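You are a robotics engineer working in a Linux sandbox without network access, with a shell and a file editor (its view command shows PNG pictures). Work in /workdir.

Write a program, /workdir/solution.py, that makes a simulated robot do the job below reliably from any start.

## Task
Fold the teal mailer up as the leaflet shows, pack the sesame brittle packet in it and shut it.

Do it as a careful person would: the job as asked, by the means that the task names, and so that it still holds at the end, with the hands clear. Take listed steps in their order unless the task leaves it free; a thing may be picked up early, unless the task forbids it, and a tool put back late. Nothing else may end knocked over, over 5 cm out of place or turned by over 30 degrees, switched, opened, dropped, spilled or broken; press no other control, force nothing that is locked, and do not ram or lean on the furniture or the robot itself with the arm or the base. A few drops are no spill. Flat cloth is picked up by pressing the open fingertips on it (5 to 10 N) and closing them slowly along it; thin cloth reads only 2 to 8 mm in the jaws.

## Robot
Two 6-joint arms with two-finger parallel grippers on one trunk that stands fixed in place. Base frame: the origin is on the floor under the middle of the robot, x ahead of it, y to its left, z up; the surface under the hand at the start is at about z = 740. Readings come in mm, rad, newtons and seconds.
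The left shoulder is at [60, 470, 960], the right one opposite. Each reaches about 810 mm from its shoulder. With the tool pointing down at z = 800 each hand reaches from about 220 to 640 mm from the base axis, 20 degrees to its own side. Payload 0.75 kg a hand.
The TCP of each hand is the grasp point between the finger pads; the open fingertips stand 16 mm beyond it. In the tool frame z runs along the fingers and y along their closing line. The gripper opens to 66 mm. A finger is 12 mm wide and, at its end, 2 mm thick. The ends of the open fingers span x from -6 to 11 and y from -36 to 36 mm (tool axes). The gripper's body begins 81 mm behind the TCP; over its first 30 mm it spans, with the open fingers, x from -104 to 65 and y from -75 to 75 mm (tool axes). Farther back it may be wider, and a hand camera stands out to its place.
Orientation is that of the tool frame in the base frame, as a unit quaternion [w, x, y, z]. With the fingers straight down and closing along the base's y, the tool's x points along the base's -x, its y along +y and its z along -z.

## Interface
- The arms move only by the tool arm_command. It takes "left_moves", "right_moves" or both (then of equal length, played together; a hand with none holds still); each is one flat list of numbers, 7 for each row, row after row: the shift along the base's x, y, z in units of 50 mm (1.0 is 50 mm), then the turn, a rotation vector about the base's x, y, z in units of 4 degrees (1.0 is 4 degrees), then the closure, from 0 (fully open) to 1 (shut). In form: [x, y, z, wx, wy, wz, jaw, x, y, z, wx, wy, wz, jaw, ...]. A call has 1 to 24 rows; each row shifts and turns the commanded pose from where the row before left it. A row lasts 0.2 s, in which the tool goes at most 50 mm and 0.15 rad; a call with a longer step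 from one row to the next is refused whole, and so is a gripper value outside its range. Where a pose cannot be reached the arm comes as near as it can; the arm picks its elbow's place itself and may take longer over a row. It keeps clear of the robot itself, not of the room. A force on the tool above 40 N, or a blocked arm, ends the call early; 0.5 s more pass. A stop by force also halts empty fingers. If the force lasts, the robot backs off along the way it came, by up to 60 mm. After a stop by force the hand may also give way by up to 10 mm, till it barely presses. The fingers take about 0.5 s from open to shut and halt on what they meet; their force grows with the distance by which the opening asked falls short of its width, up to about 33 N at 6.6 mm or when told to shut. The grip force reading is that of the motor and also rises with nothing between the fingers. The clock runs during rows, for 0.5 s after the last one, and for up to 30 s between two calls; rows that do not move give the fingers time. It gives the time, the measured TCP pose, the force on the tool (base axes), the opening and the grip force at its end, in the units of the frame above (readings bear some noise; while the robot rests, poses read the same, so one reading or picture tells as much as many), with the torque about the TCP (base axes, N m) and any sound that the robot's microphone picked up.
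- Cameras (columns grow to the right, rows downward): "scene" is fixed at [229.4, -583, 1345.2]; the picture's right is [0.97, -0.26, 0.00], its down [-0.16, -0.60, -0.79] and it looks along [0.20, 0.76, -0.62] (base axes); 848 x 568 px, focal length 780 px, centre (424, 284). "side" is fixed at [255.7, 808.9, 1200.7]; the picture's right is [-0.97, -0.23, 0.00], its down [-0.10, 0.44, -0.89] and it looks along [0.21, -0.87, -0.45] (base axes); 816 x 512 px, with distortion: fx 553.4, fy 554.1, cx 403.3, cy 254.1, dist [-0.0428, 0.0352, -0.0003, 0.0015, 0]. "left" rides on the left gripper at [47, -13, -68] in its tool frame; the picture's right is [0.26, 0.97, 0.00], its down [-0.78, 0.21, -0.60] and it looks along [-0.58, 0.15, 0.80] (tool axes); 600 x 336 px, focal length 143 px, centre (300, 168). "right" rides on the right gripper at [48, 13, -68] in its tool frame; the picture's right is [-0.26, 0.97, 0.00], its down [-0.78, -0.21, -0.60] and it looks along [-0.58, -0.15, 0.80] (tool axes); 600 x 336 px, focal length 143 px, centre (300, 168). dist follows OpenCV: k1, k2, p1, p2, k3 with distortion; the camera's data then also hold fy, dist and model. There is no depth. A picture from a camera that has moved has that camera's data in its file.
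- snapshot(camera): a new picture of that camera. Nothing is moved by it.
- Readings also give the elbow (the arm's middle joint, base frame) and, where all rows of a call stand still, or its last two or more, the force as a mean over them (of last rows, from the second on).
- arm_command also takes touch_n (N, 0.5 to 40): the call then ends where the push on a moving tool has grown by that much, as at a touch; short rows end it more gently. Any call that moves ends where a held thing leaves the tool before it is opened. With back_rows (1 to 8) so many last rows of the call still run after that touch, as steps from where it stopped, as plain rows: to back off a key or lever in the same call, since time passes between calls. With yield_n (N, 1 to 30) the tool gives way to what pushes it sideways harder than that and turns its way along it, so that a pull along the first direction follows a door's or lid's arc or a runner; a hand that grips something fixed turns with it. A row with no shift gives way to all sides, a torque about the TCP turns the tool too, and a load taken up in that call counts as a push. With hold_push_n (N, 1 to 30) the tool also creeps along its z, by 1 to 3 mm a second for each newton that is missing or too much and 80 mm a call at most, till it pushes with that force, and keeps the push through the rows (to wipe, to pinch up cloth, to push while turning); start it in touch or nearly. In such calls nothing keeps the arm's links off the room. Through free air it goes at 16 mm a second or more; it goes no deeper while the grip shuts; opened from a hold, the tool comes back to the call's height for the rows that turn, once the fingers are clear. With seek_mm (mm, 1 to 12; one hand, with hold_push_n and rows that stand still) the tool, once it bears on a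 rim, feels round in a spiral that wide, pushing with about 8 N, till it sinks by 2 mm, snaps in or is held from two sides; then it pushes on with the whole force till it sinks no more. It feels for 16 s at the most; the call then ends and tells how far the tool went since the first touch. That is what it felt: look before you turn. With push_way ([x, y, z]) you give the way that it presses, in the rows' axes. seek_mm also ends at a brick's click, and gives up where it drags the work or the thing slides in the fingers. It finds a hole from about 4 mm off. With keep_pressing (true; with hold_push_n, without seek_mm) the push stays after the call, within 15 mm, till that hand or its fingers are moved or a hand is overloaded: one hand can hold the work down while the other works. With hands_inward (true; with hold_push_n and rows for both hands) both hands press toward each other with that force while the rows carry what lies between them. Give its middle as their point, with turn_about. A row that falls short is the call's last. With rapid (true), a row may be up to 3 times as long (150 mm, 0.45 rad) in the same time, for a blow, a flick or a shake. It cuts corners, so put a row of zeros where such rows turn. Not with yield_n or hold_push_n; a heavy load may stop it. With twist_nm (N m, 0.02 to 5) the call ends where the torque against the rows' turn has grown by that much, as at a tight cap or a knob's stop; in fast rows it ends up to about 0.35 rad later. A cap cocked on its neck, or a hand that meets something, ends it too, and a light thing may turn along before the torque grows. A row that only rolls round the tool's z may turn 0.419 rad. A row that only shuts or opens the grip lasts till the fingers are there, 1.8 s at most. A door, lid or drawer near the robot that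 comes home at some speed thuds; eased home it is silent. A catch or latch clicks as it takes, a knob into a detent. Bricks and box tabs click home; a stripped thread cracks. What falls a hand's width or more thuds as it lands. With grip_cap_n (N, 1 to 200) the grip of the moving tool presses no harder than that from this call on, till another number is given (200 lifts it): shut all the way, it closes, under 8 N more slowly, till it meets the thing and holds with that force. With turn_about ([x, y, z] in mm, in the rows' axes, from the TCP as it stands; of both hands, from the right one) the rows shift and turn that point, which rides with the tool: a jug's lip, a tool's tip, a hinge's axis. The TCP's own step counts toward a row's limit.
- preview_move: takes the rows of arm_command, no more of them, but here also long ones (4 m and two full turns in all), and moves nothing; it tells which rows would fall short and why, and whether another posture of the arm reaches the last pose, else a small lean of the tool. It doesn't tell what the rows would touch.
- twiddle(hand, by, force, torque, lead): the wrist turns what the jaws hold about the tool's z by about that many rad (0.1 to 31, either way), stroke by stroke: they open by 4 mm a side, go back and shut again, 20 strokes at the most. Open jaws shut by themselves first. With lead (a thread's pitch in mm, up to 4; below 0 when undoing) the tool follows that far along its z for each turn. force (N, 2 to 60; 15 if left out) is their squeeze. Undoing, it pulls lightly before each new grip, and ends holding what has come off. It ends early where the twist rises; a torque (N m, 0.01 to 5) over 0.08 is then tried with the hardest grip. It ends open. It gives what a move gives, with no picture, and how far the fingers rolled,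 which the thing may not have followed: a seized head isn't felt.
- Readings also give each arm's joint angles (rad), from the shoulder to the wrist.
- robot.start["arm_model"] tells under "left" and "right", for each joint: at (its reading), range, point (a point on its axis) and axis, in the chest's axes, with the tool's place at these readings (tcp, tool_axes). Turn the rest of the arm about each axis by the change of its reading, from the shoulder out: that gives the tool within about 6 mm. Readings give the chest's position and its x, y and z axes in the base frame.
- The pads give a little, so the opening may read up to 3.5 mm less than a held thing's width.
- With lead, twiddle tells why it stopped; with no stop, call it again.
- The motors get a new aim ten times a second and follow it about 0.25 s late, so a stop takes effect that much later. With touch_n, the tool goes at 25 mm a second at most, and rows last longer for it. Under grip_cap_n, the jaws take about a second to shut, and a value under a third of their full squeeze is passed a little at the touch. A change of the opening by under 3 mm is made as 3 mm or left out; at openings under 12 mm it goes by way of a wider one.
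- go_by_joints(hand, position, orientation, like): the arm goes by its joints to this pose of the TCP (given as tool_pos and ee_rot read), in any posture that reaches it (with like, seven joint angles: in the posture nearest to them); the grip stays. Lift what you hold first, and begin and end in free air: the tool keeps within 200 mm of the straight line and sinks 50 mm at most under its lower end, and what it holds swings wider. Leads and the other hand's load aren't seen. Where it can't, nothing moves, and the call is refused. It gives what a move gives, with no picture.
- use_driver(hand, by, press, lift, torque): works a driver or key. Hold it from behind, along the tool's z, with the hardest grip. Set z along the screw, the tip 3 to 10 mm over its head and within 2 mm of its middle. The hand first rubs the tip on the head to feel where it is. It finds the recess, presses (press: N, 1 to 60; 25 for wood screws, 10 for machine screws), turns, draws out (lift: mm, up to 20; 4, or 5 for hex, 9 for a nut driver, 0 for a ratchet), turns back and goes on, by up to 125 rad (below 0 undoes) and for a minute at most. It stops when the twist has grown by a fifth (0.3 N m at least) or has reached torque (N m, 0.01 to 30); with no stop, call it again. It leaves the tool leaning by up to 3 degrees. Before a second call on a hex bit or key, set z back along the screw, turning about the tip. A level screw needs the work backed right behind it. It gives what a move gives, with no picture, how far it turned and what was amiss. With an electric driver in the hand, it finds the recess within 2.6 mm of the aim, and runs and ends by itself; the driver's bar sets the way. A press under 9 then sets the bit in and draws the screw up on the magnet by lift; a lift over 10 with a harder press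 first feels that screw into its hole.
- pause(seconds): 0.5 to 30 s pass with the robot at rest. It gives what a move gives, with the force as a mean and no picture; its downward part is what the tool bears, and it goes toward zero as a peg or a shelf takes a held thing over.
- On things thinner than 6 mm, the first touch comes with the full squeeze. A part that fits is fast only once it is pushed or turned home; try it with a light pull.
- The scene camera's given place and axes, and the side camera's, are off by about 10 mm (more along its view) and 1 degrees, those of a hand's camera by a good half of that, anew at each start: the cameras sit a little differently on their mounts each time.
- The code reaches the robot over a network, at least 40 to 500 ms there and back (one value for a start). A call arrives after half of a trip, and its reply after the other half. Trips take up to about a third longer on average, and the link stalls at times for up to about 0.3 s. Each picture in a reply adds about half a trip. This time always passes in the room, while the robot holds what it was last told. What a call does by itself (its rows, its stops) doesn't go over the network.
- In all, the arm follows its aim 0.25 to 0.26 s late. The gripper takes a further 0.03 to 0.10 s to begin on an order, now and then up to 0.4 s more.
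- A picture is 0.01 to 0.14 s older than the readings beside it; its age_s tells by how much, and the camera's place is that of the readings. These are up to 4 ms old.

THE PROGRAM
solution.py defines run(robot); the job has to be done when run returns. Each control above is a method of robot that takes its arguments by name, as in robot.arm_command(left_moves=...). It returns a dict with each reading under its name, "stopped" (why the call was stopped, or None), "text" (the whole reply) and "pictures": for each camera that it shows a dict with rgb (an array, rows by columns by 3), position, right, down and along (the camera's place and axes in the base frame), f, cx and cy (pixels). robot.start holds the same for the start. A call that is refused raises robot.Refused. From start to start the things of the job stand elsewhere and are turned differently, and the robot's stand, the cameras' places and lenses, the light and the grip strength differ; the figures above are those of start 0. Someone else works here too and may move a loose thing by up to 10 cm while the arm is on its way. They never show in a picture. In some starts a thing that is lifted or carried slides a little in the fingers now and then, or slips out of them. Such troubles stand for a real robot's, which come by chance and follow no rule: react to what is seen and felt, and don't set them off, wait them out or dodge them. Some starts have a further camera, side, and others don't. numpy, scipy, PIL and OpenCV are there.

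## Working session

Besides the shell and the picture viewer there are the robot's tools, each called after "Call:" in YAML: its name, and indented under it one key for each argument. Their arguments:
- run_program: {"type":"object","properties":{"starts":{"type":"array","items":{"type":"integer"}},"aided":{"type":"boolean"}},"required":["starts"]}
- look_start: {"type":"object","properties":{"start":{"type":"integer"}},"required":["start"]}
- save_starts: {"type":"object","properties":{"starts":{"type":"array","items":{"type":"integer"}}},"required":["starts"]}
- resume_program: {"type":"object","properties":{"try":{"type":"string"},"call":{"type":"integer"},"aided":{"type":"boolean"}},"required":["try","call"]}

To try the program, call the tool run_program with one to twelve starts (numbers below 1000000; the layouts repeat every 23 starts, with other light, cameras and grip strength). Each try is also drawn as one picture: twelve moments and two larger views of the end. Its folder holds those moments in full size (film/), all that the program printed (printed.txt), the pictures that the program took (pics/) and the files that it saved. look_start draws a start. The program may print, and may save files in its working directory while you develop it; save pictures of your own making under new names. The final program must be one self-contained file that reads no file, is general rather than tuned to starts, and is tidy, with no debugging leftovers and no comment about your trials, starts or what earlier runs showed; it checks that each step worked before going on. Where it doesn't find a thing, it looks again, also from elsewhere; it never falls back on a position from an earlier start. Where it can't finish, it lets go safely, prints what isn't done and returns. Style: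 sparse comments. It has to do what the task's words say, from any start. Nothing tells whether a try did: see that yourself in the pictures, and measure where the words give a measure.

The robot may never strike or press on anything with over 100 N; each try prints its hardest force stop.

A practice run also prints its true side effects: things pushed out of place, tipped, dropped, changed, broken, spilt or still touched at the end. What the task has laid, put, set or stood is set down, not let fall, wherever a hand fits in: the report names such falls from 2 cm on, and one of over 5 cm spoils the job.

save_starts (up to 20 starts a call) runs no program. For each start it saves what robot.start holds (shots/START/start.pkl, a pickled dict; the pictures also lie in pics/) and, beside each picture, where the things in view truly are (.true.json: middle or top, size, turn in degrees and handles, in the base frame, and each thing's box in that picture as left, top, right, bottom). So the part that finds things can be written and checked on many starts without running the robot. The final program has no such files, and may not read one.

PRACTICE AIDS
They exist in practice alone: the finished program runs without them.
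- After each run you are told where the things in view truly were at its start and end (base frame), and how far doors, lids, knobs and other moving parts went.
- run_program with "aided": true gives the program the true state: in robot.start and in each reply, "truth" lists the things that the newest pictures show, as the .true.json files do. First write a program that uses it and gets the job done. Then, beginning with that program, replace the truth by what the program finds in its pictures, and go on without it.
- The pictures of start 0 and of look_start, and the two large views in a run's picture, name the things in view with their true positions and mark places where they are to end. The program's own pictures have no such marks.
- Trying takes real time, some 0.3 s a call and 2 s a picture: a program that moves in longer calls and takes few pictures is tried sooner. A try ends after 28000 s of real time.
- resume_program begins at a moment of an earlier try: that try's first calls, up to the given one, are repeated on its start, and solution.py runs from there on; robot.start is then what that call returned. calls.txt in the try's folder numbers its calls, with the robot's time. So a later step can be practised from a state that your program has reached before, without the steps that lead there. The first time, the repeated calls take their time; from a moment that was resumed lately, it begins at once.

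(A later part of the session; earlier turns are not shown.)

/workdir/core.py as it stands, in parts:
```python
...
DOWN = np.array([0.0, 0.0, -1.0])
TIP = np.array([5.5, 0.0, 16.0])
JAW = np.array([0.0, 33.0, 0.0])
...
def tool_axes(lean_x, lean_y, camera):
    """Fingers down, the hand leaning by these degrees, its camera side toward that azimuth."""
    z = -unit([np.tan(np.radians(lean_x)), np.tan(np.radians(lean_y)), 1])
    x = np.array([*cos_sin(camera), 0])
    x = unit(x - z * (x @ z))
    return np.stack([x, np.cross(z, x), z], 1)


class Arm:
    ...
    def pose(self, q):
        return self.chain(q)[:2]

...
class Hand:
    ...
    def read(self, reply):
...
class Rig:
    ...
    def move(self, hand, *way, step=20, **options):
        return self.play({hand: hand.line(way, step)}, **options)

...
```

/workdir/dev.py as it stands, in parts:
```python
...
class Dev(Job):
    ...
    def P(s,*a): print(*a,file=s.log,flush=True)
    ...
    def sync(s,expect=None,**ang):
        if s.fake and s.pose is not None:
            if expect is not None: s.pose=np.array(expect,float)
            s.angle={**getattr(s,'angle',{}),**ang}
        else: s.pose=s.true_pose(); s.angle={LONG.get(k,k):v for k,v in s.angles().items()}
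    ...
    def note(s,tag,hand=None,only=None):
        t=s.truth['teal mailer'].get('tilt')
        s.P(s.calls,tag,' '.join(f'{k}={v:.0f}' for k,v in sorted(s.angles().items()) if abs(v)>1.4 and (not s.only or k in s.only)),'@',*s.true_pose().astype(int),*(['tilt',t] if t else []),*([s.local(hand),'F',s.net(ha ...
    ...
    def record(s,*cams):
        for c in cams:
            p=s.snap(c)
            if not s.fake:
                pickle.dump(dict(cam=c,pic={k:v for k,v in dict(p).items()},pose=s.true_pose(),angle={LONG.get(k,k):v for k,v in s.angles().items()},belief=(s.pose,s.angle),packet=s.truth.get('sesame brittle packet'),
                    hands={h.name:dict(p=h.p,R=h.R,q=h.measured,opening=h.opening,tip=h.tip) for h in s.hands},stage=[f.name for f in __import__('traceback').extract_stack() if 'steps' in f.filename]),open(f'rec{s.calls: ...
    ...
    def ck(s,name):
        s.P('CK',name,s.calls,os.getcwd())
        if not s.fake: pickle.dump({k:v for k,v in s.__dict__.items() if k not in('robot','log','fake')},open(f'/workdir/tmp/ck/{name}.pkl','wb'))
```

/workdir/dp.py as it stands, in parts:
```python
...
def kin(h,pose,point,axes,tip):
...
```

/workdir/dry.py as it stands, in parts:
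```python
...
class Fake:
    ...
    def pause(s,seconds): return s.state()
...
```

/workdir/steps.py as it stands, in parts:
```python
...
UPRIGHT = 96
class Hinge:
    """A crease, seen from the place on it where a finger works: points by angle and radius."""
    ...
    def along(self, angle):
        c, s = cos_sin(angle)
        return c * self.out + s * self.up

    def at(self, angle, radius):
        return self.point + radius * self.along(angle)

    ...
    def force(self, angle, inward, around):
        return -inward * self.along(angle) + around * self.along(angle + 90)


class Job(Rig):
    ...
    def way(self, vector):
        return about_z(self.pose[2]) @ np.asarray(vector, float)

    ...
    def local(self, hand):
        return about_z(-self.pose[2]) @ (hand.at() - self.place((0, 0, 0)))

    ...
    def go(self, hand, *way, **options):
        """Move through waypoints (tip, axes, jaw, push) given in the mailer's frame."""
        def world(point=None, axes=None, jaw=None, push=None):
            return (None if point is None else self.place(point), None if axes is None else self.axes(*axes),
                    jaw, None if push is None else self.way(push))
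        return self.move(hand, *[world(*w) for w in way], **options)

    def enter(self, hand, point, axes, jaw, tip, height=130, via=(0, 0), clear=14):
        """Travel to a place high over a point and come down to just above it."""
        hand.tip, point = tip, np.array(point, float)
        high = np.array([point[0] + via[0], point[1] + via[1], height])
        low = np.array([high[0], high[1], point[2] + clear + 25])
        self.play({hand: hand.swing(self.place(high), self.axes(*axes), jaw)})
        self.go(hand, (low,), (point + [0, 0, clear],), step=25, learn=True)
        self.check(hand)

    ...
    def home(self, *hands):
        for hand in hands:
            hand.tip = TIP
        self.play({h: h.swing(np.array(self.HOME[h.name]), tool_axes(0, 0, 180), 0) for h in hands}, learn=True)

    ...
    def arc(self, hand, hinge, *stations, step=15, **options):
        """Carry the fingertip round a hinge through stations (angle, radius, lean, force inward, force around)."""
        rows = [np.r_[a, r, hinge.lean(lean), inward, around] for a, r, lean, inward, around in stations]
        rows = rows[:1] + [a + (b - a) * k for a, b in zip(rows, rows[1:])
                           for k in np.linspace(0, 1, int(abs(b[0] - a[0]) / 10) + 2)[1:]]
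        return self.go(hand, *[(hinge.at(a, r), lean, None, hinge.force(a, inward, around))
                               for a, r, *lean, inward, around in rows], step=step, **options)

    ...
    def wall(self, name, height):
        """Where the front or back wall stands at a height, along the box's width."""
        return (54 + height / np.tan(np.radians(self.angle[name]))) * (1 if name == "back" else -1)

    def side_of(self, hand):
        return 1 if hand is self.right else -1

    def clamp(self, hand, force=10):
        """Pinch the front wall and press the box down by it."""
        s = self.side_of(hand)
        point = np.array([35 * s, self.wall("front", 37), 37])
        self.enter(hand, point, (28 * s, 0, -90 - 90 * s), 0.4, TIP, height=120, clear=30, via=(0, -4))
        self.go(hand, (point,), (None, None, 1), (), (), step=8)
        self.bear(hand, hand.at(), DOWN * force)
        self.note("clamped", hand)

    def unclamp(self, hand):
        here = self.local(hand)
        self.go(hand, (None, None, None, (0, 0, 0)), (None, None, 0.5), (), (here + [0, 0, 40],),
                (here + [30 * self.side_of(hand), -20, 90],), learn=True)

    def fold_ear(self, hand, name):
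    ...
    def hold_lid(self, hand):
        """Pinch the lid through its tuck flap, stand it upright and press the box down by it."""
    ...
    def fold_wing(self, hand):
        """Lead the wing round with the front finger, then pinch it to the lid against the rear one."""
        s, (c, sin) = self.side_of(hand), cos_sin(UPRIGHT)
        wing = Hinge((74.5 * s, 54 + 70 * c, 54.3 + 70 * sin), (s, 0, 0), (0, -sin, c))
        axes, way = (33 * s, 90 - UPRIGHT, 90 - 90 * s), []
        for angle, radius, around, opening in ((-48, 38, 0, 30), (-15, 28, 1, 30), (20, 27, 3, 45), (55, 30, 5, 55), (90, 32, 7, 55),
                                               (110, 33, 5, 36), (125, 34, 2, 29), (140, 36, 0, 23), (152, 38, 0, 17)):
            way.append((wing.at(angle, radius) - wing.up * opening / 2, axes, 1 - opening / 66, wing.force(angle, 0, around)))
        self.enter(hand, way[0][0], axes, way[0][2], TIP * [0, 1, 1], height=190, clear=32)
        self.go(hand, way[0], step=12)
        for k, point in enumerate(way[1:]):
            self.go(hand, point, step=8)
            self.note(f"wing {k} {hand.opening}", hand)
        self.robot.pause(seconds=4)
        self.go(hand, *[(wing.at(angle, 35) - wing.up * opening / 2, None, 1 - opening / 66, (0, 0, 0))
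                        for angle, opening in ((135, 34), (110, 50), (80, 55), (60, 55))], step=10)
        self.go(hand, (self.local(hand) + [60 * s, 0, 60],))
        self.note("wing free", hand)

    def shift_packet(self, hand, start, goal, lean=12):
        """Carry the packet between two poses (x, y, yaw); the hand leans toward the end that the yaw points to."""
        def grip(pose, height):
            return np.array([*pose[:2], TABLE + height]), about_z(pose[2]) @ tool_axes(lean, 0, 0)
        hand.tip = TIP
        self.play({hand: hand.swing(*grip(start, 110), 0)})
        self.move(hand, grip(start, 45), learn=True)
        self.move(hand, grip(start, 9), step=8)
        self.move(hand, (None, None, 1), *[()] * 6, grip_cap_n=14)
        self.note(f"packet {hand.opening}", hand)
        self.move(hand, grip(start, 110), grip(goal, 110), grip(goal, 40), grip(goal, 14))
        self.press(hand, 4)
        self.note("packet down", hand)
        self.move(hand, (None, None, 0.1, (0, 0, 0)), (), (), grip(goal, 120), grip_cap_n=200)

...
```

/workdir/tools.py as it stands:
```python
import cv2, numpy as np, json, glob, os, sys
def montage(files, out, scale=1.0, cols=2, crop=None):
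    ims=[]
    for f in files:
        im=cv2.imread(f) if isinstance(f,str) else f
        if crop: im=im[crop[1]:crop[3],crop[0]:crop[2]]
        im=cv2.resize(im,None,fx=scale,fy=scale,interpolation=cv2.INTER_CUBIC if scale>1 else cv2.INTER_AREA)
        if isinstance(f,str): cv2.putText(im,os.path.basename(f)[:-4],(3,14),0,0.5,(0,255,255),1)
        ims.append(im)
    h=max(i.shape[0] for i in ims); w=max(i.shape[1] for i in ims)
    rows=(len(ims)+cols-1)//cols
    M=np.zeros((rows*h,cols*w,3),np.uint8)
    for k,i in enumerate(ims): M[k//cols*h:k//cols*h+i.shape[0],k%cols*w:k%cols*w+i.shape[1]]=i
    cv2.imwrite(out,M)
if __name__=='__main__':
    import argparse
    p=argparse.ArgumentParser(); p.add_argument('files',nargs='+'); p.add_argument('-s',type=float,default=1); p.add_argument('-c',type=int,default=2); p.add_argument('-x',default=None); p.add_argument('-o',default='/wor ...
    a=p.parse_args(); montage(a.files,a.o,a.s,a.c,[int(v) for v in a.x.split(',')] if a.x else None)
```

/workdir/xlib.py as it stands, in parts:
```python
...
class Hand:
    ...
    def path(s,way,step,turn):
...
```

```bash
cd /workdir && python3 - <<'E'
s=open('steps.py').read()
s=s.replace('''    def clamp(self, hand, force=10):
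        """Pinch the front wall and press the box down by it."""
        s = self.side_of(hand)
        point = np.array([35 * s, self.wall("front", 37), 37])
        self.enter(hand, point, (28 * s, 0, -90 - 90 * s), 0.4, TIP, height=120, clear=30, via=(0, -4))
''','''    def clamp(self, hand, force=10, off_middle=35, lean=28, via=-4):
        """Pinch the front wall and press the box down by it."""
        s = self.side_of(hand)
        height = 37 if off_middle > 20 else 29
        point = np.array([off_middle * s, self.wall("front", height), height])
        self.enter(hand, point, (lean * s, 0, -90 - 90 * s), 0.4, TIP, height=120, clear=67 - height, via=(0, via))
''')
s=s.replace('''    def unclamp(self, hand):
        here = self.local(hand)
        self.go(hand, (None, None, None, (0, 0, 0)), (None, None, 0.5), (), (here + [0, 0, 40],),
                (here + [30 * self.side_of(hand), -20, 90],), learn=True)
''','''    def unclamp(self, hand):
        here = self.local(hand)
        self.go(hand, (None, None, None, (0, 0, 0)), (None, None, 0.5), (), ((*here[:2], 72),), ((here[0], -85, 85),),
                ((here[0] + 50 * self.side_of(hand), -80, 130),), learn=True)
''')
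s=s.replace('''        for k, point in enumerate(way[1:]):
            self.go(hand, point, step=8)
            self.note(f"wing {k} {hand.opening}", hand)
''','''        self.go(hand, *way[1:], step=8)
        self.note(f"wing over {hand.opening}", hand)
''')
s=s.replace('''    def shift_packet(self''','''    def tilt_lid(self, hand, angle):
        s, here = self.side_of(hand), self.local(hand)
        lid, depth = Hinge((32 * s, 54, 54.3), (0, 1, 0), camera=-90 - 90 * s, aside=(28 * s, 0)), here[2] - 54.3
        self.arc(hand, lid, (UPRIGHT, depth, 90 - UPRIGHT, 14, 0), (angle, depth, 90 - angle, 14, 0), step=6)

    def crease_tuck(self, hand, angle):
        """Slide the pinch up to the tuck flap and keep that upright while the lid is laid back."""
        s = self.side_of(hand)
        lid = Hinge((25 * s, 54, 54.3), (0, 1, 0), camera=-90 - 90 * s, aside=(20 * s, 0))

        def grip(angle, lean, depth=16):
            return lid.at(angle, 104.6) + depth * lid.along(90 - lean), lid.lean(lean)
        self.go(hand, (self.local(hand), None, None, (0, 0, 0)), (None, None, 0.65), (), grip(angle, 90 - angle), (None, None, 1), (), ())
        self.note("tuck pinched", hand)
        for angle, lean in ((65, 5), (50, -10), (35, -20), (20, -24), (10, -24)):
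            self.go(hand, (*grip(angle, lean), None, lid.force(angle, 0, -3)), step=8)
            self.note(f"tuck {angle}", hand)
        self.robot.pause(seconds=3)
        self.go(hand, (*grip(25, -22), None, (0, 0, 0)), grip(45, -18), (None, None, 0.2), (), grip(45, -18, 75), step=10)
        self.note("tuck free", hand)

    def shift_packet(self''')
open('steps.py','w').write(s)
E
cat > solution.py <<'E'
import sys; sys.path.insert(0,'/workdir')
from dev import *
def run(robot):
    j=Dev(robot,'o'); L,R=j.hands; j.only=['w+','w-','lid','T']
    j.hold_lid(L); j.sync(lid=6); j.fold_wing(R); j.record('scene'); j.sync(lid=6,**{'wing+':90,'wing-':90}); j.ck('p')
    j.tilt_lid(L,80); j.sync(lid=-10); j.clamp(R,12,-5,15,via=-25); j.record('scene'); j.sync(); j.ck('q')
    j.crease_tuck(L,80); j.record('scene'); j.sync(lid=-40,tuck=60); j.go(L,((-150,60,200),)); j.unclamp(R); j.record('scene'); j.sync(); j.ck('r')
E
python3 dry.py 19
```

```text
dry ok 332
run:5 hold_lid:303 {left lid: 1}
run:5 hold_lid:305 {left lid: 1}
run:5 hold_lid:307 {left lid: 1}
run:5 fold_wing:325 {right lid: 10}
run:5 fold_wing:328 {right lid: 10}
run:6 tilt_lid:336 {left lid: 1}
run:6 clamp:201 {right lid: 7}
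run:6 clamp:202 {right lid: 2}
run:7 crease_tuck:345 {left lid: 1}
run:7 crease_tuck:348 {left lid: 0}
run:7 crease_tuck:351 {left lid: 1}
```

```bash
cd /workdir && sed -i 's/j.clamp(R,12,-5,15,via=-25)/j.clamp(R,12,-8,10,via=-25)/' solution.py && python3 dry.py 19
```

```text
dry ok 332
run:5 hold_lid:303 {left lid: 1}
run:5 hold_lid:305 {left lid: 1}
run:5 hold_lid:307 {left lid: 1}
run:5 fold_wing:325 {right lid: 10}
run:5 fold_wing:328 {right lid: 10}
run:6 tilt_lid:336 {left lid: 1}
run:7 crease_tuck:345 {left lid: 1}
run:7 crease_tuck:348 {left lid: 0}
run:7 crease_tuck:351 {left lid: 1}
```

Call:
resume_program:
  try: "050_start19"
  call: 293
  aided: true

```text
start 19: the program ran to its end; ended at 688 s after 39 calls; force stops 0; side effects: none; picture: runs/051_start19/film.png
truly, at the start (base frame, mm): teal mailer middle [420.0, -13.0, 741.0], turned 4.0 degrees; sesame brittle packet middle [466.0, -183.0, 753.0], turned -156.0 degrees; teal mailer inside top [420.0, -9.0, 743.0], turned 4.0 degrees; pleated sleeve middle [505.0, -400.0, 782.0], turned 90.0 degrees; carbon cartridge middle [395.0, -365.0, 776.0], turned 90.0 degrees; teal mailer left lid wing middle [315.0, 141.0, 741.0], turned to 0.0 degrees (shut 90.0, open 0.0); teal mailer left back ear middle [309.0, 59.0, 741.0], turned to 0.0 degrees (shut 90.0, open 0.0); teal mailer lid middle [409.0, 146.0, 741.0], turned to -0.0 degrees (shut 90.0, open 0.0); teal mailer back wall middle [414.0, 67.0, 741.0], turned to -0.0 degrees (shut 90.0, open 0.0); teal mailer tuck flap middle [404.0, 221.0, 741.0], turned to -0.0 degrees (shut 90.0, open 0.0); teal mailer left outer wall middle [308.0, -21.0, 741.0], turned to -0.0 degrees (shut 90.0, open 0.0); teal mailer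 left wall top middle [278.0, -23.0, 741.0], turned to 0.0 degrees (shut 90.0, open 0.0); teal mailer left inner wall middle [249.0, -25.0, 741.0], turned to 0.0 degrees (shut 90.0, open 0.0); teal mailer right lid wing middle [502.0, 154.0, 741.0], turned to 0.0 degrees (shut 90.0, open 0.0); teal mailer right back ear middle [520.0, 73.0, 741.0], turned to 0.0 degrees (shut 90.0, open 0.0); filter lever middle [286.0, -360.0, 749.0], turned -120.0 degrees
truly, at the end (base frame, mm): teal mailer middle [361.0, 9.0, 741.0], turned -91.0 degrees; sesame brittle packet middle [498.0, -252.0, 753.0], turned -153.0 degrees; teal mailer inside top [365.0, 9.0, 743.0], turned -91.0 degrees; teal mailer right wall top middle [359.0, -74.0, 795.0], turned to 82.1 degrees (shut 90.0, open 0.0); teal mailer front wall middle [307.0, 10.0, 768.0], turned to 89.9 degrees (shut 90.0, open 0.0); teal mailer left lid wing middle [441.0, 81.0, 846.0], turned to 92.8 degrees (shut 90.0, open 0.0); teal mailer right inner wall middle [359.0, -70.0, 769.0], turned to 97.1 degrees (shut 90.0, open 0.0); teal mailer right outer wall middle [359.0, -77.0, 768.0], turned to 89.5 degrees (shut 90.0, open 0.0); teal mailer right lid wing middle [438.0, -66.0, 846.0], turned to 90.9 degrees (shut 90.0, open 0.0); teal mailer left wall top middle [362.0, 92.0, 795.0], turned to 81.1 degrees (shut 90.0, open 0.0); teal mailer back wall middle [415.0, 8.0, 768.0], turned to 89.2 degrees (shut 90.0, open 0.0); teal mailer lid middle [452.0, 8.0, 832.0], turned to -44.0 degrees (shut 90.0, open 0.0); teal mailer tuck flap middle [484.0, 7.0, 891.0], turned to 57.0 degrees (shut 90.0, open 0.0); teal mailer left inner wall middle [362.0, 88.0, 770.0], turned to 98.1 degrees (shut 90.0, open 0.0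); teal mailer left outer wall middle [362.0, 95.0, 768.0], turned to 89.5 degrees (shut 90.0, open 0.0); teal mailer left back ear middle [393.0, 91.0, 767.0], turned to 89.5 degrees (shut 90.0, open 0.0)
truly, parts that move: teal mailer left lid wing turns from 90 (shut) to 0 (open) degrees: 0 at the start, 0 to 160.2 on the way, 92.8 at the end; teal mailer left back ear turns from 90 (shut) to 0 (open) degrees: 0 at the start, 0 to 89.5 on the way, 89.5 at the end; teal mailer lid turns from 90 (shut) to 0 (open) degrees: -0 at the start, -77.5 to 6.4 on the way, -44 at the end; teal mailer back wall turns from 90 (shut) to 0 (open) degrees: -0 at the start, -0 to 91.5 on the way, 89.2 at the end; teal mailer tuck flap turns from 90 (shut) to 0 (open) degrees: -0 at the start, -0.8 to 101.8 on the way, 57 at the end; teal mailer left outer wall turns from 90 (shut) to 0 (open) degrees: -0 at the start, -0 to 89.5 on the way, 89.5 at the end; teal mailer left wall top turns from 90 (shut) to 0 (open) degrees: 0 at the start, 0 to 81.1 on the way, 81.1 at the end; teal mailer left inner wall turns from 90 (shut) to 0 (open) degrees: 0 at the start, 0 to 98.3 on the way, 98.1 at the end
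```

```bash
cd /workdir && ./lg 190; python3 tools.py $(ls runs/051*/pics/*scene.png | tail -4) -s 0.7 -c 2
```

```text
300 lid pinched lid=-5 w-=93 @ 365 3 -89 [-31.5  59.9 139.7] F [-3 -1  5] max 5 6
302 lid held lid=6 w-=93 @ 365 4 -90 [-31.5  41.6 140.3] F [9 9 9] max 15 5
308 wing over 17.0 lid=5 w+=156 w-=93 @ 363 6 -91 [ 43.   37.6 120.6] F [ 9 -9  0] max 10 12
311 wing free lid=5 w+=91 w-=93 @ 364 6 -90 [153.1  45.6 182.7] F [-6  9 -2] max 9 11
CK p 312 /workdir/runs/051_start19
319 clamped lid=-13 w+=91 w-=93 @ 361 9 -91 [ -7.7 -53.9  27.8] F [-9  5 20] max 15 22
CK q 320 /workdir/runs/051_start19
321 tuck pinched lid=-12 w+=91 w-=93 @ 361 9 -91 tilt 1 [-24.8  74.2 170.9] F [-12 -13   1] max 17 21
322 tuck 65 T=16 lid=-21 w+=91 w-=93 @ 361 9 -91 [-24.7  99.5 162.2] F [-11 -17   0] max 20 20
323 tuck 50 T=43 lid=-33 w+=91 w-=93 @ 361 9 -91 [-23.8 116.9 151.9] F [11 11  1] max 15 20
324 tuck 35 T=69 lid=-48 w+=91 w-=93 @ 361 9 -91 [-23.1 133.6 133.9] F [9 9 2] max 12 20
325 tuck 20 T=90 lid=-65 w+=91 w-=93 @ 361 9 -91 [-22.7 146.  108.3] F [4 4 7] max 9 20
326 tuck 10 T=101 lid=-76 w+=91 w-=93 @ 361 9 -91 [-22.6 150.7  90.2] F [-4 -6  5] max 8 20
328 tuck free T=57 lid=-78 w+=91 w-=93 @ 361 9 -91 [-25.2 105.  200.9] F [ 0  1 -5] max 5 18
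CK r 332 /workdir/runs/051_start19
```

View /workdir/tmp/m.png

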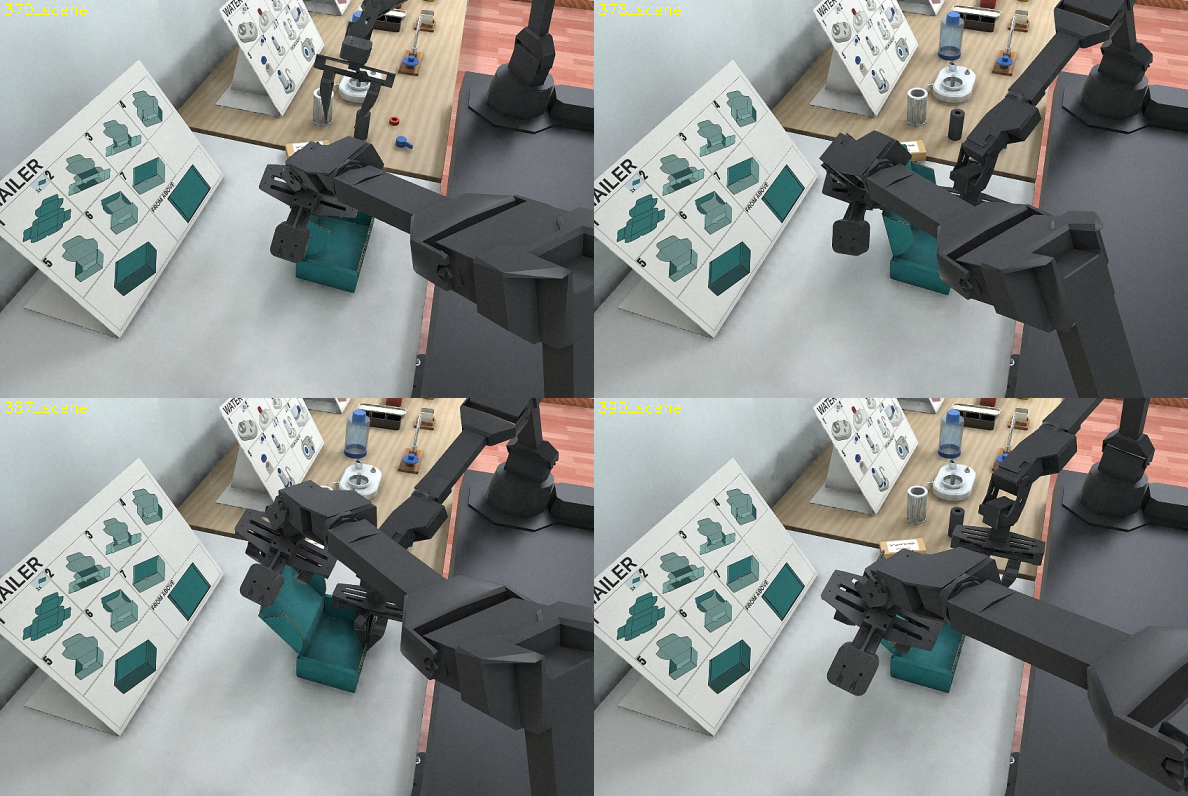

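```bash
cd /workdir && cat > tmp/s.py <<'E'
import sys; sys.path.insert(0,'/workdir')
from dp import *
for h in HANDS:
  s=1 if h=='right' else -1
  for p in [(365,5,-90),(385,5,-90)]:
   for cam in (0,180):
    for lu in (0,12,25):
        o=[]
        for v,z,lv in ((55,175,10),(25,140,20),(0,125,0),(-30,85,-28),(-40,68,-36),(-40,68,-45)):
            k=kin(h,p,np.array([s*10,v,z]),(s*lu,lv,cam),TIP)
            o.append('--' if k is None else '%s:%d'%min(((n,v) for n,v in k[1].items()),key=lambda x:x[1]))
        print(h,p[0],cam,lu,*o)
E
python3 tmp/s.py
```

```text
left 365 0 0 -- -- q1:27 j6:-2 j6:6 room:-2
left 365 0 12 q1:19 q1:16 j6:35 j6:-4 j6:13 room:-3
left 365 0 25 q1:31 q1:27 q5:38 j6:0 room:15 room:-3
left 365 180 0 -- -- q1:24 q1:34 room:15 room:-2
left 365 180 12 q1:14 q1:12 q1:34 q5:30 room:15 room:-3
left 365 180 25 q1:29 q1:25 q5:39 q5:12 room:15 room:-3
left 385 0 0 -- -- q1:23 j6:0 j6:4 room:12
left 385 0 12 q1:9 q1:9 q1:33 j6:0 j6:10 room:11
left 385 0 25 q1:26 q1:23 q1:40 j6:-2 q5:14 room:11
left 385 180 0 -- -- q1:20 q1:32 q1:31 room:12
left 385 180 12 -- -- q1:31 q5:30 q5:30 room:11
left 385 180 25 q1:24 q1:20 q1:39 q5:12 q5:15 room:11
right 365 0 0 -- -- q1:21 q1:32 room:15 room:-2
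right 365 0 12 q1:6 q1:7 q1:32 q5:32 room:15 room:-3
right 365 0 25 q1:27 q1:23 q1:40 q5:14 room:15 room:-3
right 365 180 0 -- -- q1:24 j6:-1 j6:5 room:-2
right 365 180 12 q1:15 q1:13 j6:34 j6:-3 j6:12 room:-3
right 365 180 25 q1:29 q1:25 q5:39 j6:-1 room:15 room:-3
right 385 0 0 -- -- q1:17 q1:30 q1:29 room:12
right 385 0 12 -- -- q1:29 q5:32 room:31 room:11
right 385 0 25 q1:21 q1:18 q1:37 q5:13 q5:16 room:11
right 385 180 0 -- -- q1:20 j6:0 j6:3 room:12
right 385 180 12 -- -- q1:31 j6:0 j6:9 room:11
right 385 180 25 q1:24 q1:21 q1:38 j6:-2 q5:14 room:11
```

```bash
cd /workdir && python3 - <<'E'
s=open('steps.py').read()
s=s.replace('''    def shift_packet(self''','''    def raise_lid(self, hand):
        """Draw the lid forward with the rear finger."""
        s, rest = self.side_of(hand), 90 + self.angle["lid"]
        lid = Hinge((30 * s, 56, 40), (0, 1, 0), camera=-90 - 90 * s, aside=(26 * s, 0))
        rear = TIP + JAW * np.sign(tool_axes(0, 0, lid.camera)[1, 1])
        start = lid.at(rest, 104.6) + [0, 12, 0]
        self.enter(hand, start, lid.lean(-4), 0, rear, height=205, clear=70)
        self.go(hand, (start,), step=12)
        self.arc(hand, lid, (rest, 104.6, -4, 0, 1), (106, 104.6, -4, 0, 3))
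        self.note("lid forward", hand)
        self.robot.pause(seconds=4)
        self.arc(hand, lid, (104, 104.6, -4, 0, 0), (68, 104.6, -4, 0, 0))
        self.go(hand, (self.local(hand) + [0, 4, 65],))
        self.note("lid free", hand)

    def shut(self, hand):
        """Fold the tuck flap under with the front finger, pinch it to the lid and lower both into the box."""
        s = self.side_of(hand)
        lid = Hinge((5 * s, 54, 54.3), (0, 1, 0), camera=90 - 90 * s, aside=(15 * s, 0))

        def station(angle, tuck, lean, opening, inward=0, around=0, above=0):
            front = lid.at(angle, 104.6) + 28 * lid.along(angle + tuck) + (1.4 + above) * lid.along(angle + tuck - 90)
            return front + opening / 2 * lid.along(-lean), lid.lean(lean), 1 - opening / 66, lid.force(angle, inward, around)
        rest, tuck = 90 + self.angle["lid"], self.angle["tuck"]
        first = station(rest, tuck, 6, 60, above=8)
        self.enter(hand, first[0], first[1], first[2], TIP, height=215, clear=18)
        for point in ((rest, tuck, 6, 60), (96, tuck + 6, 6, 60, 4, 2), (101, 82, 6, 56, 9, 2), (106, 100, 8, 50, 13, 2), (112, 114, 10, 44, 16, 2),
                      (113, 116, 9, 29, 8, 2)):
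            self.go(hand, station(*point), step=6)
            self.note(f"shut {point[:2]} {hand.opening}", hand)
        for angle in (125, 140, 152, 162):
            self.go(hand, station(angle, 116, 122 - angle, 29, 2, 4), step=8)
            self.note(f"shut {angle} {hand.opening}", hand)
        for angle, lean, opening, force in ((163, -25, 36, 5), (164, -10, 54, 5), (172, -10, 54, 8), (180, -10, 54, 10)):
            rear = lid.at(angle, 76.6) + 1.4 * lid.along(angle - 90)
            self.go(hand, (rear - opening / 2 * lid.along(-lean), lid.lean(lean), 1 - opening / 66, DOWN * force), step=6)
            self.note(f"down {angle}", hand)
        self.robot.pause(seconds=10)
        self.note("pressed", hand)
        self.go(hand, (self.local(hand), None, None, (0, 0, 0)), (self.local(hand) + [0, 0, 80],), step=10)
        self.note("left", hand)

    def shift_packet(self''')
s=s.replace("self.move(hand, grip(start, 9), step=8)","self.move(hand, grip(start, 13), step=8)")
s=s.replace("grip(goal, 40), grip(goal, 14))","grip(goal, 45))\n        self.move(hand, grip(goal, 20), step=6)")
s=s.replace("(None, None, 0.1, (0, 0, 0)), (), (), grip(goal, 120)","(None, None, 0.2, (0, 0, 0)), (), (), grip(goal, 120)")
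open('steps.py','w').write(s)
E
cat > solution.py <<'E'
import sys; sys.path.insert(0,'/workdir')
from dev import *
def run(robot):
    j=Dev(robot,'r'); L,R=j.hands; j.only=['w+','w-','lid','T']
    j.home(L); j.shift_packet(R,(498,-252,-153),(*j.pose[:2],j.pose[2])); j.record('right','scene'); j.P(j.truth['sesame brittle packet']); j.sync(); j.ck('s')
    j.go(R,((30,-90,130),)); j.clamp(R,12,-8,10,via=-25); j.raise_lid(L); j.sync(lid=-10); j.unclamp(R); j.go(R,((220,-40,150),)); j.record('scene'); j.sync(); j.ck('t')
    j.shut(L); j.home(L); j.robot.pause(seconds=20); j.record('scene'); j.note('end')
E
python3 dry.py 19
```

```text
FAIL Trouble('the left arm cannot reach [449.  12. 955.]') ['enter:60', 'swing:178']
run:5 shift_packet:410 {right lid: 4}
run:6 raise_lid:361 {left lid: 3}
run:6 raise_lid:362 {left lid: 2, hands: -6}
run:6 raise_lid:365 {hands: -6, left lid: 3}
run:6 raise_lid:366 {left lid: 3}
```

```bash
cd /workdir && python3 - <<'E'
s=open('steps.py').read()
s=s.replace("low = np.array([high[0], high[1], point[2] + clear + 25])","low = np.array([high[0], high[1], min(height, point[2] + clear + 25)])")
s=s.replace('''        lid = Hinge((30 * s, 56, 40), (0, 1, 0), camera=-90 - 90 * s, aside=(26 * s, 0))
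        rear = TIP + JAW * np.sign(tool_axes(0, 0, lid.camera)[1, 1])''','''        lid = Hinge((40 * s, 56, 40), (0, 1, 0), camera=-90 - 90 * s, aside=(34 * s, 0))
        rear = TIP + JAW * np.sign(tool_axes(0, 0, lid.camera)[1, 1])''')
s=s.replace("(106, 104.6, -4, 0, 3))","(106, 104.6, 4, 0, 3))").replace("(104, 104.6, -4, 0, 0)","(104, 104.6, 4, 0, 0)")
s=s.replace("first[2], TIP, height=215, clear=18)","first[2], TIP, height=212, clear=14, via=(50 * s, -10))")
s=s.replace("aside=(15 * s, 0))\n\n        def station","aside=(18 * s, 0))\n\n        def station")
s=s.replace("tuck, 6, 60","tuck, 0, 60").replace("tuck + 6, 6, 60","tuck + 6, 2, 60")
open('steps.py','w').write(s)
E
python3 dry.py 19
```

```text
dry ok 384
run:5 shift_packet:410 {right lid: 4}
run:6 raise_lid:361 {left lid: 3}
run:6 raise_lid:362 {left lid: 1, hands: 1}
run:6 raise_lid:365 {hands: 1, left lid: 5}
run:6 raise_lid:366 {left lid: 5}
run:7 shut:382 {left lid: 1}
run:7 shut:385 {left lid: 1, left platform: 6}
run:7 shut:389 {left platform: 6}
```

```bash
cd /workdir && sed -i 's/(\*j.pose\[:2\],j.pose\[2\])); j.record/(*j.pose[:2],j.pose[2]),6); j.record/' solution.py && python3 dry.py 19 | head -3
```

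```text
dry ok 384
run:5 shift_packet:410 {right lid: 5}
run:6 raise_lid:361 {left lid: 3}
```

Call:
resume_program:
  try: "051_start19"
  call: 332
  aided: true

```text
start 19: the program crashed; ended at 792 s after 50 calls; force stops 1, the hardest at 42 N; side effects: gift mailer lid is still touched; picture: runs/052_start19/film.png
truly, at the start (base frame, mm): teal mailer middle [420.0, -13.0, 741.0], turned 4.0 degrees; sesame brittle packet middle [466.0, -183.0, 753.0], turned -156.0 degrees; teal mailer inside top [420.0, -9.0, 743.0], turned 4.0 degrees; pleated sleeve middle [505.0, -400.0, 782.0], turned 90.0 degrees; carbon cartridge middle [395.0, -365.0, 776.0], turned 90.0 degrees; teal mailer left lid wing middle [315.0, 141.0, 741.0], turned to 0.0 degrees (shut 90.0, open 0.0); teal mailer left back ear middle [309.0, 59.0, 741.0], turned to 0.0 degrees (shut 90.0, open 0.0); teal mailer lid middle [409.0, 146.0, 741.0], turned to -0.0 degrees (shut 90.0, open 0.0); teal mailer back wall middle [414.0, 67.0, 741.0], turned to -0.0 degrees (shut 90.0, open 0.0); teal mailer tuck flap middle [404.0, 221.0, 741.0], turned to -0.0 degrees (shut 90.0, open 0.0); teal mailer left outer wall middle [308.0, -21.0, 741.0], turned to -0.0 degrees (shut 90.0, open 0.0); teal mailer left wall top middle [278.0, -23.0, 741.0], turned to 0.0 degrees (shut 90.0, open 0.0); teal mailer left inner wall middle [249.0, -25.0, 741.0], turned to 0.0 degrees (shut 90.0, open 0.0); teal mailer right lid wing middle [502.0, 154.0, 741.0], turned to 0.0 degrees (shut 90.0, open 0.0); teal mailer right back ear middle [520.0, 73.0, 741.0], turned to 0.0 degrees (shut 90.0, open 0.0); filter lever middle [286.0, -360.0, 749.0], turned -120.0 degrees
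truly, at the end (base frame, mm): teal mailer middle [383.0, 17.0, 741.0], turned -83.0 degrees; sesame brittle packet middle [383.0, -3.0, 756.0], turned -95.0 degrees; teal mailer tuck flap middle [319.0, 9.0, 815.0], turned to 57.1 degrees (shut 90.0, open 0.0); teal mailer front wall middle [329.0, 10.0, 768.0], turned to 89.8 degrees (shut 90.0, open 0.0); teal mailer lid middle [386.0, 17.0, 812.0], turned to 69.5 degrees (shut 90.0, open 0.0); teal mailer left lid wing middle [369.0, 91.0, 794.0], turned to 88.3 degrees (shut 90.0, open 0.0); teal mailer right lid wing middle [388.0, -57.0, 794.0], turned to 91.4 degrees (shut 90.0, open 0.0); teal mailer left wall top middle [372.0, 99.0, 795.0], turned to 81.3 degrees (shut 90.0, open 0.0); teal mailer right wall top middle [393.0, -65.0, 795.0], turned to 82.2 degrees (shut 90.0, open 0.0); teal mailer left inner wall middle [372.0, 95.0, 770.0], turned to 97.9 degrees (shut 90.0, open 0.0); teal mailer left outer wall middle [372.0, 102.0, 768.0], turned to 89.5 degrees (shut 90.0, open 0.0); teal mailer right outer wall middle [394.0, -68.0, 768.0], turned to 89.5 degrees (shut 90.0, open 0.0); teal mailer back wall middle [436.0, 24.0, 768.0], turned to 91.2 degrees (shut 90.0, open 0.0); teal mailer left back ear middle [402.0, 103.0, 766.0], turned to 89.5 degrees (shut 90.0, open 0.0); carbon cartridge middle [395.0, -365.0, 776.0], turned 90.0 degrees; filter lever middle [286.0, -360.0, 749.0], turned -120.0 degrees
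truly, parts that move: teal mailer left lid wing turns from 90 (shut) to 0 (open) degrees: 0 at the start, 0 to 92.9 on the way, 88.3 at the end; teal mailer left back ear turns from 90 (shut) to 0 (open) degrees: 0 at the start, 0 to 89.5 on the way, 89.5 at the end; teal mailer lid turns from 90 (shut) to 0 (open) degrees: -0 at the start, -77.5 to 69.8 on the way, 69.5 at the end; teal mailer back wall turns from 90 (shut) to 0 (open) degrees: -0 at the start, -0 to 91.4 on the way, 91.2 at the end; teal mailer tuck flap turns from 90 (shut) to 0 (open) degrees: -0 at the start, -0 to 101.8 on the way, 57.1 at the end; teal mailer left outer wall turns from 90 (shut) to 0 (open) degrees: -0 at the start, -0 to 89.5 on the way, 89.5 at the end; teal mailer left wall top turns from 90 (shut) to 0 (open) degrees: 0 at the start, 0 to 81.3 on the way, 81.3 at the end; teal mailer left inner wall turns from 90 (shut) to 0 (open) degrees: 0 at the start, 0 to 98.2 on the way, 97.9 at the end
Traceback (most recent call last):
  File "solution.py", line 7, in run
    j.shut(L); j.home(L); j.robot.pause(seconds=20); j.record('scene'); j.note('end')
    ~~~~~~^^^
  File "/workdir/steps.py", line 389, in shut
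    self.go(hand, (rear - opening / 2 * lid.along(-lean), lid.lean(lean), 1 - opening / 66, DOWN * force), step=6)
    ~~~~~~~^^^^^^^^^^^^^^^^^^^^^^^^^^^^^^^^^^^^^^^^^^^^^^^^^^^^^^^^^^^^^^^^^^^^^^^^^^^^^^^^^^^^^^^^^^^^^^^^^^^^^^^
  File "/workdir/steps.py", line 53, in go
    return self.move(hand, *[world(*w) for w in way], **options)
           ~~~~~~~~~^^^^^^^^^^^^^^^^^^^^^^^^^^^^^^^^^^^^^^^^^^^^
  File "/workdir/core.py", line 244, in move
    return self.play({hand: hand.line(way, step)}, **options)
           ~~~~~~~~~^^^^^^^^^^^^^^^^^^^^^^^^^^^^^^^^^^^^^^^^^
  File "/workdir/core.py", line 237, in play
    raise Trouble(why)
core.Trouble: stopped in row 3 (left hand): the force on the tool passed its limit at 42 N (the readings are from after the stop); the commanded pose is now the measured one
```

```bash
cd /workdir && ./lg 190; python3 tools.py $(ls runs/052*/pics/*.png | tail -6) -s 0.55 -c 3
```

```text
337 packet 47.7 T=57 lid=-44 w+=91 w-=93 @ 361 9 -91 [261.4 140.8  12.2] F [-1  1  7] max 4 6
344 packet down T=57 lid=-41 w+=91 w-=93 @ 362 22 -77 [ 5.6 -1.5 11.6] F [-16   9  11] max 2 21
{'name': 'sesame brittle packet', 'centre': [358.0, 1.0, 756.0], 'size': [105.0, 48.0, 26.0], 'yaw': -91.0, 'tilt': 0, 'foot_top_z': [743.0, 769.0]}
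CK s 347 /workdir/runs/052_start19
354 clamped T=57 lid=-41 w+=91 w-=93 @ 356 20 -78 [ -7.8 -53.1  28.1] F [-10   9  19] max 2 22
359 lid forward T=57 lid=18 w+=91 w-=86 @ 356 20 -78 [-39.1  25.2 140.2] F [ 8  7 -2] max 10 19
362 lid free T=46 lid=-8 w+=91 w-=86 @ 356 19 -78 [-40.2 101.1 202.7] F [ 0 -1 -6] max 6 18
CK t 365 /workdir/runs/052_start19
369 shut (85.5, 45.8) 59.8 T=46 lid=-4 w+=91 w-=86 @ 356 19 -78 [ -4.1  75.1 182.4] F [14  9  0] max 17 7
370 shut (96, 51.8) 59.8 T=56 lid=8 w+=91 w-=86 @ 356 19 -78 [ -4.8  47.3 169.7] F [12  8  2] max 14 6
371 shut (101, 82) 57.0 T=88 lid=21 w+=91 w-=86 @ 363 24 -82 [ -7.4  29.4 141.8] F [2 0 7] max 6 6
372 shut (106, 100) 49.3 T=84 lid=38 w+=91 w-=86 @ 382 27 -85 [-10.6  20.8 120.7] F [-1 -3  5] max 5 6
373 shut (112, 114) 44.2 T=81 lid=48 w+=91 w-=87 @ 390 28 -87 [-12.6  15.5 107.9] F [1 0 7] max 7 5
374 shut (113, 116) 28.5 T=62 lid=47 w+=91 w-=88 @ 393 27 -87 [-10.4  12.1 117.7] F [11  8 -2] max 14 5
375 shut 125 28.5 T=61 lid=51 w+=91 w-=88 @ 383 24 -83 [ -5.5  -8.2 113.1] F [11  6 -1] max 12 4
376 shut 140 28.5 T=60 lid=64 w+=91 w-=88 @ 383 25 -83 [ -6.  -21.4  93.7] F [1 2 5] max 5 5
377 shut 152 29.1 T=68 lid=69 w+=91 w-=88 @ 383 25 -83 [ -5.7 -25.7  82.6] F [3 1 9] max 9 4
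378 shut 162 29.8 T=80 lid=70 w+=91 w-=88 @ 383 24 -83 [ -4.1 -25.2  79.1] F [-14   0  17] max 22 5
379 down 163 T=61 lid=69 w+=91 w-=88 @ 383 24 -83 [ -4.5 -28.1  81.6] F [2 3 8] max 8 4
380 down 164 T=57 lid=69 w+=91 w-=88 @ 383 22 -83 tilt 1 [ -2.8 -38.1  83.5] F [-4  1  5] max 6 3
381 down 172 T=57 lid=70 w+=91 w-=88 @ 383 20 -83 [ -0.2 -37.   82.1] F [-6  2 33] max 34 4
  > 382 ['stops so far: 1, the hardest at 42 N', 'stopped in row 3 (left hand): the force on the tool passed its limit at 42 N (the readings are from after the stop); the commanded pose is n
```

View /workdir/tmp/m.png

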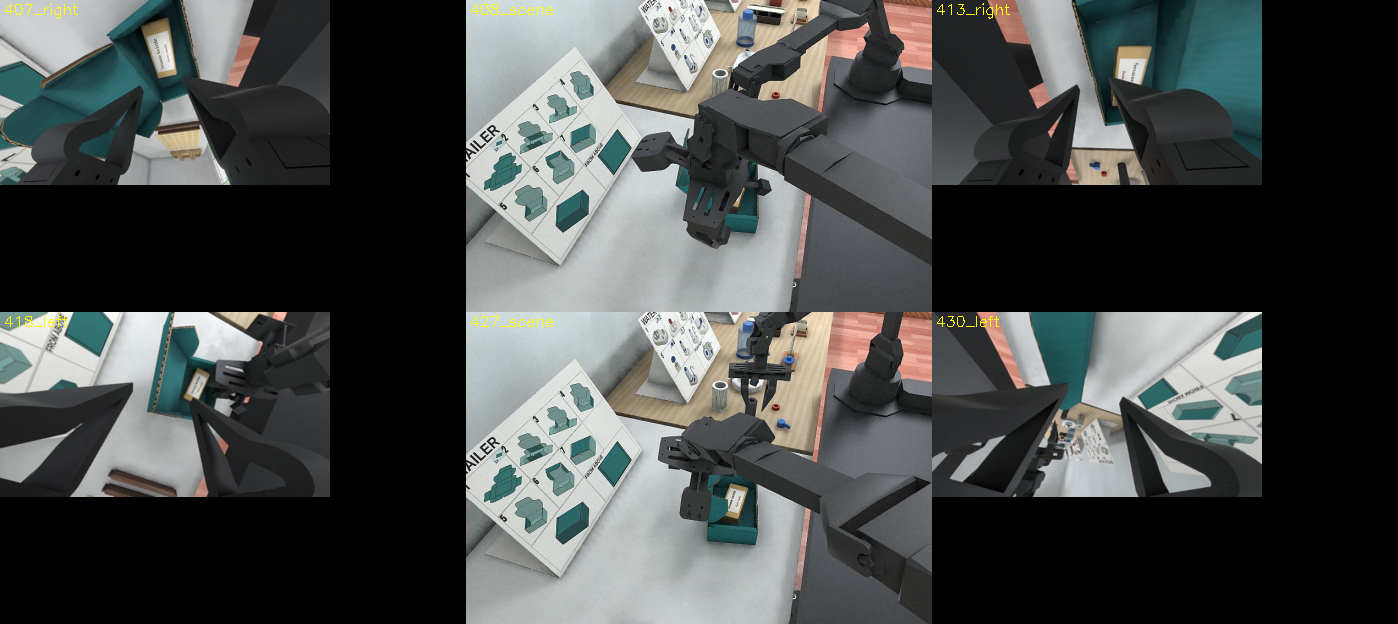

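```bash
cd /workdir && cat > tmp/s.py <<'E'
import sys; sys.path.insert(0,'/workdir')
from dp import *
def m(h,p,pt,a):
    k=kin(h,p,np.array(pt,float),a,TIP)
    return '--' if k is None else '%s:%d'%min(((n,v) for n,v in k[1].items()),key=lambda x:x[1])
for p in [(380,20,-45),(385,20,-25),(385,20,0)]:
    print(p)
    for cam in (180,0):
        for lu in (0,-15): print(' L',cam,lu,*[m('left',p,pt,(lu,lv,cam)) for lv in (40,52) for pt in ((0,57,38),(0,135,115),(0,25,140))])
    for cam in (180,0):
        for lu in (0,12): print(' R',cam,lu,*[m('right',p,pt,(lu,lv,cam)) for pt,lv in (((0,65,205),-15),((0,20,150),-15),((0,-20,70),-15),((0,-45,50),-15),((0,-54,29),0),((0,0,15),0))])
E
python3 tmp/s.py
```

```text
(380, 20, -45)
 L 180 0 q1:9 q1:10 q1:21 -- -- q1:17
 L 180 -15 q1:19 q1:23 q1:32 q1:11 q1:15 q1:26
 L 0 0 q1:12 q1:14 j6:11 q1:5 -- j6:16
 L 0 -15 q1:21 j6:25 j6:18 q1:13 -- j6:23
 R 180 0 -- q1:26 q1:30 q1:33 q1:21 q1:4
 R 180 12 -- q1:28 q1:31 q5:32 q1:22 q1:6
 R 0 0 -- q1:25 q1:30 q1:32 q1:21 --
 R 0 12 -- q1:27 q1:31 q5:32 q1:22 q1:6
(385, 20, -25)
 L 180 0 q1:23 q1:35 q1:35 q1:19 q1:30 q1:32
 L 180 -15 q1:30 q1:43 q5:39 q1:25 q1:37 q1:39
 L 0 0 j6:17 j6:15 j6:2 q1:21 j6:25 j6:15
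 L 0 -15 j6:29 j6:24 j6:8 q1:26 j6:32 j6:22
 R 180 0 -- q1:24 q1:29 q1:32 q1:20 --
 R 180 12 -- q1:20 q1:26 q1:29 q1:17 --
 R 0 0 -- q1:25 q1:30 q1:33 q1:21 --
 R 0 12 -- q1:22 q1:27 q1:30 q1:18 --
(385, 20, 0)
 L 180 0 q5:25 q5:34 q5:32 q5:32 q5:39 q5:32
 L 180 -15 q5:11 q5:19 q5:15 q5:26 q5:30 q5:20
 L 0 0 j6:16 j6:10 j6:2 q5:32 j6:33 j6:15
 L 0 -15 q5:10 q5:17 j6:3 -- q5:30 q5:19
 R 180 0 -- q1:21 q1:25 q1:28 q1:17 --
 R 180 12 -- q1:4 q1:17 q1:20 q1:8 --
 R 0 0 -- q1:24 q1:27 q1:29 q1:19 q1:3
 R 0 12 -- q1:11 q1:19 q1:22 q1:11 --
```

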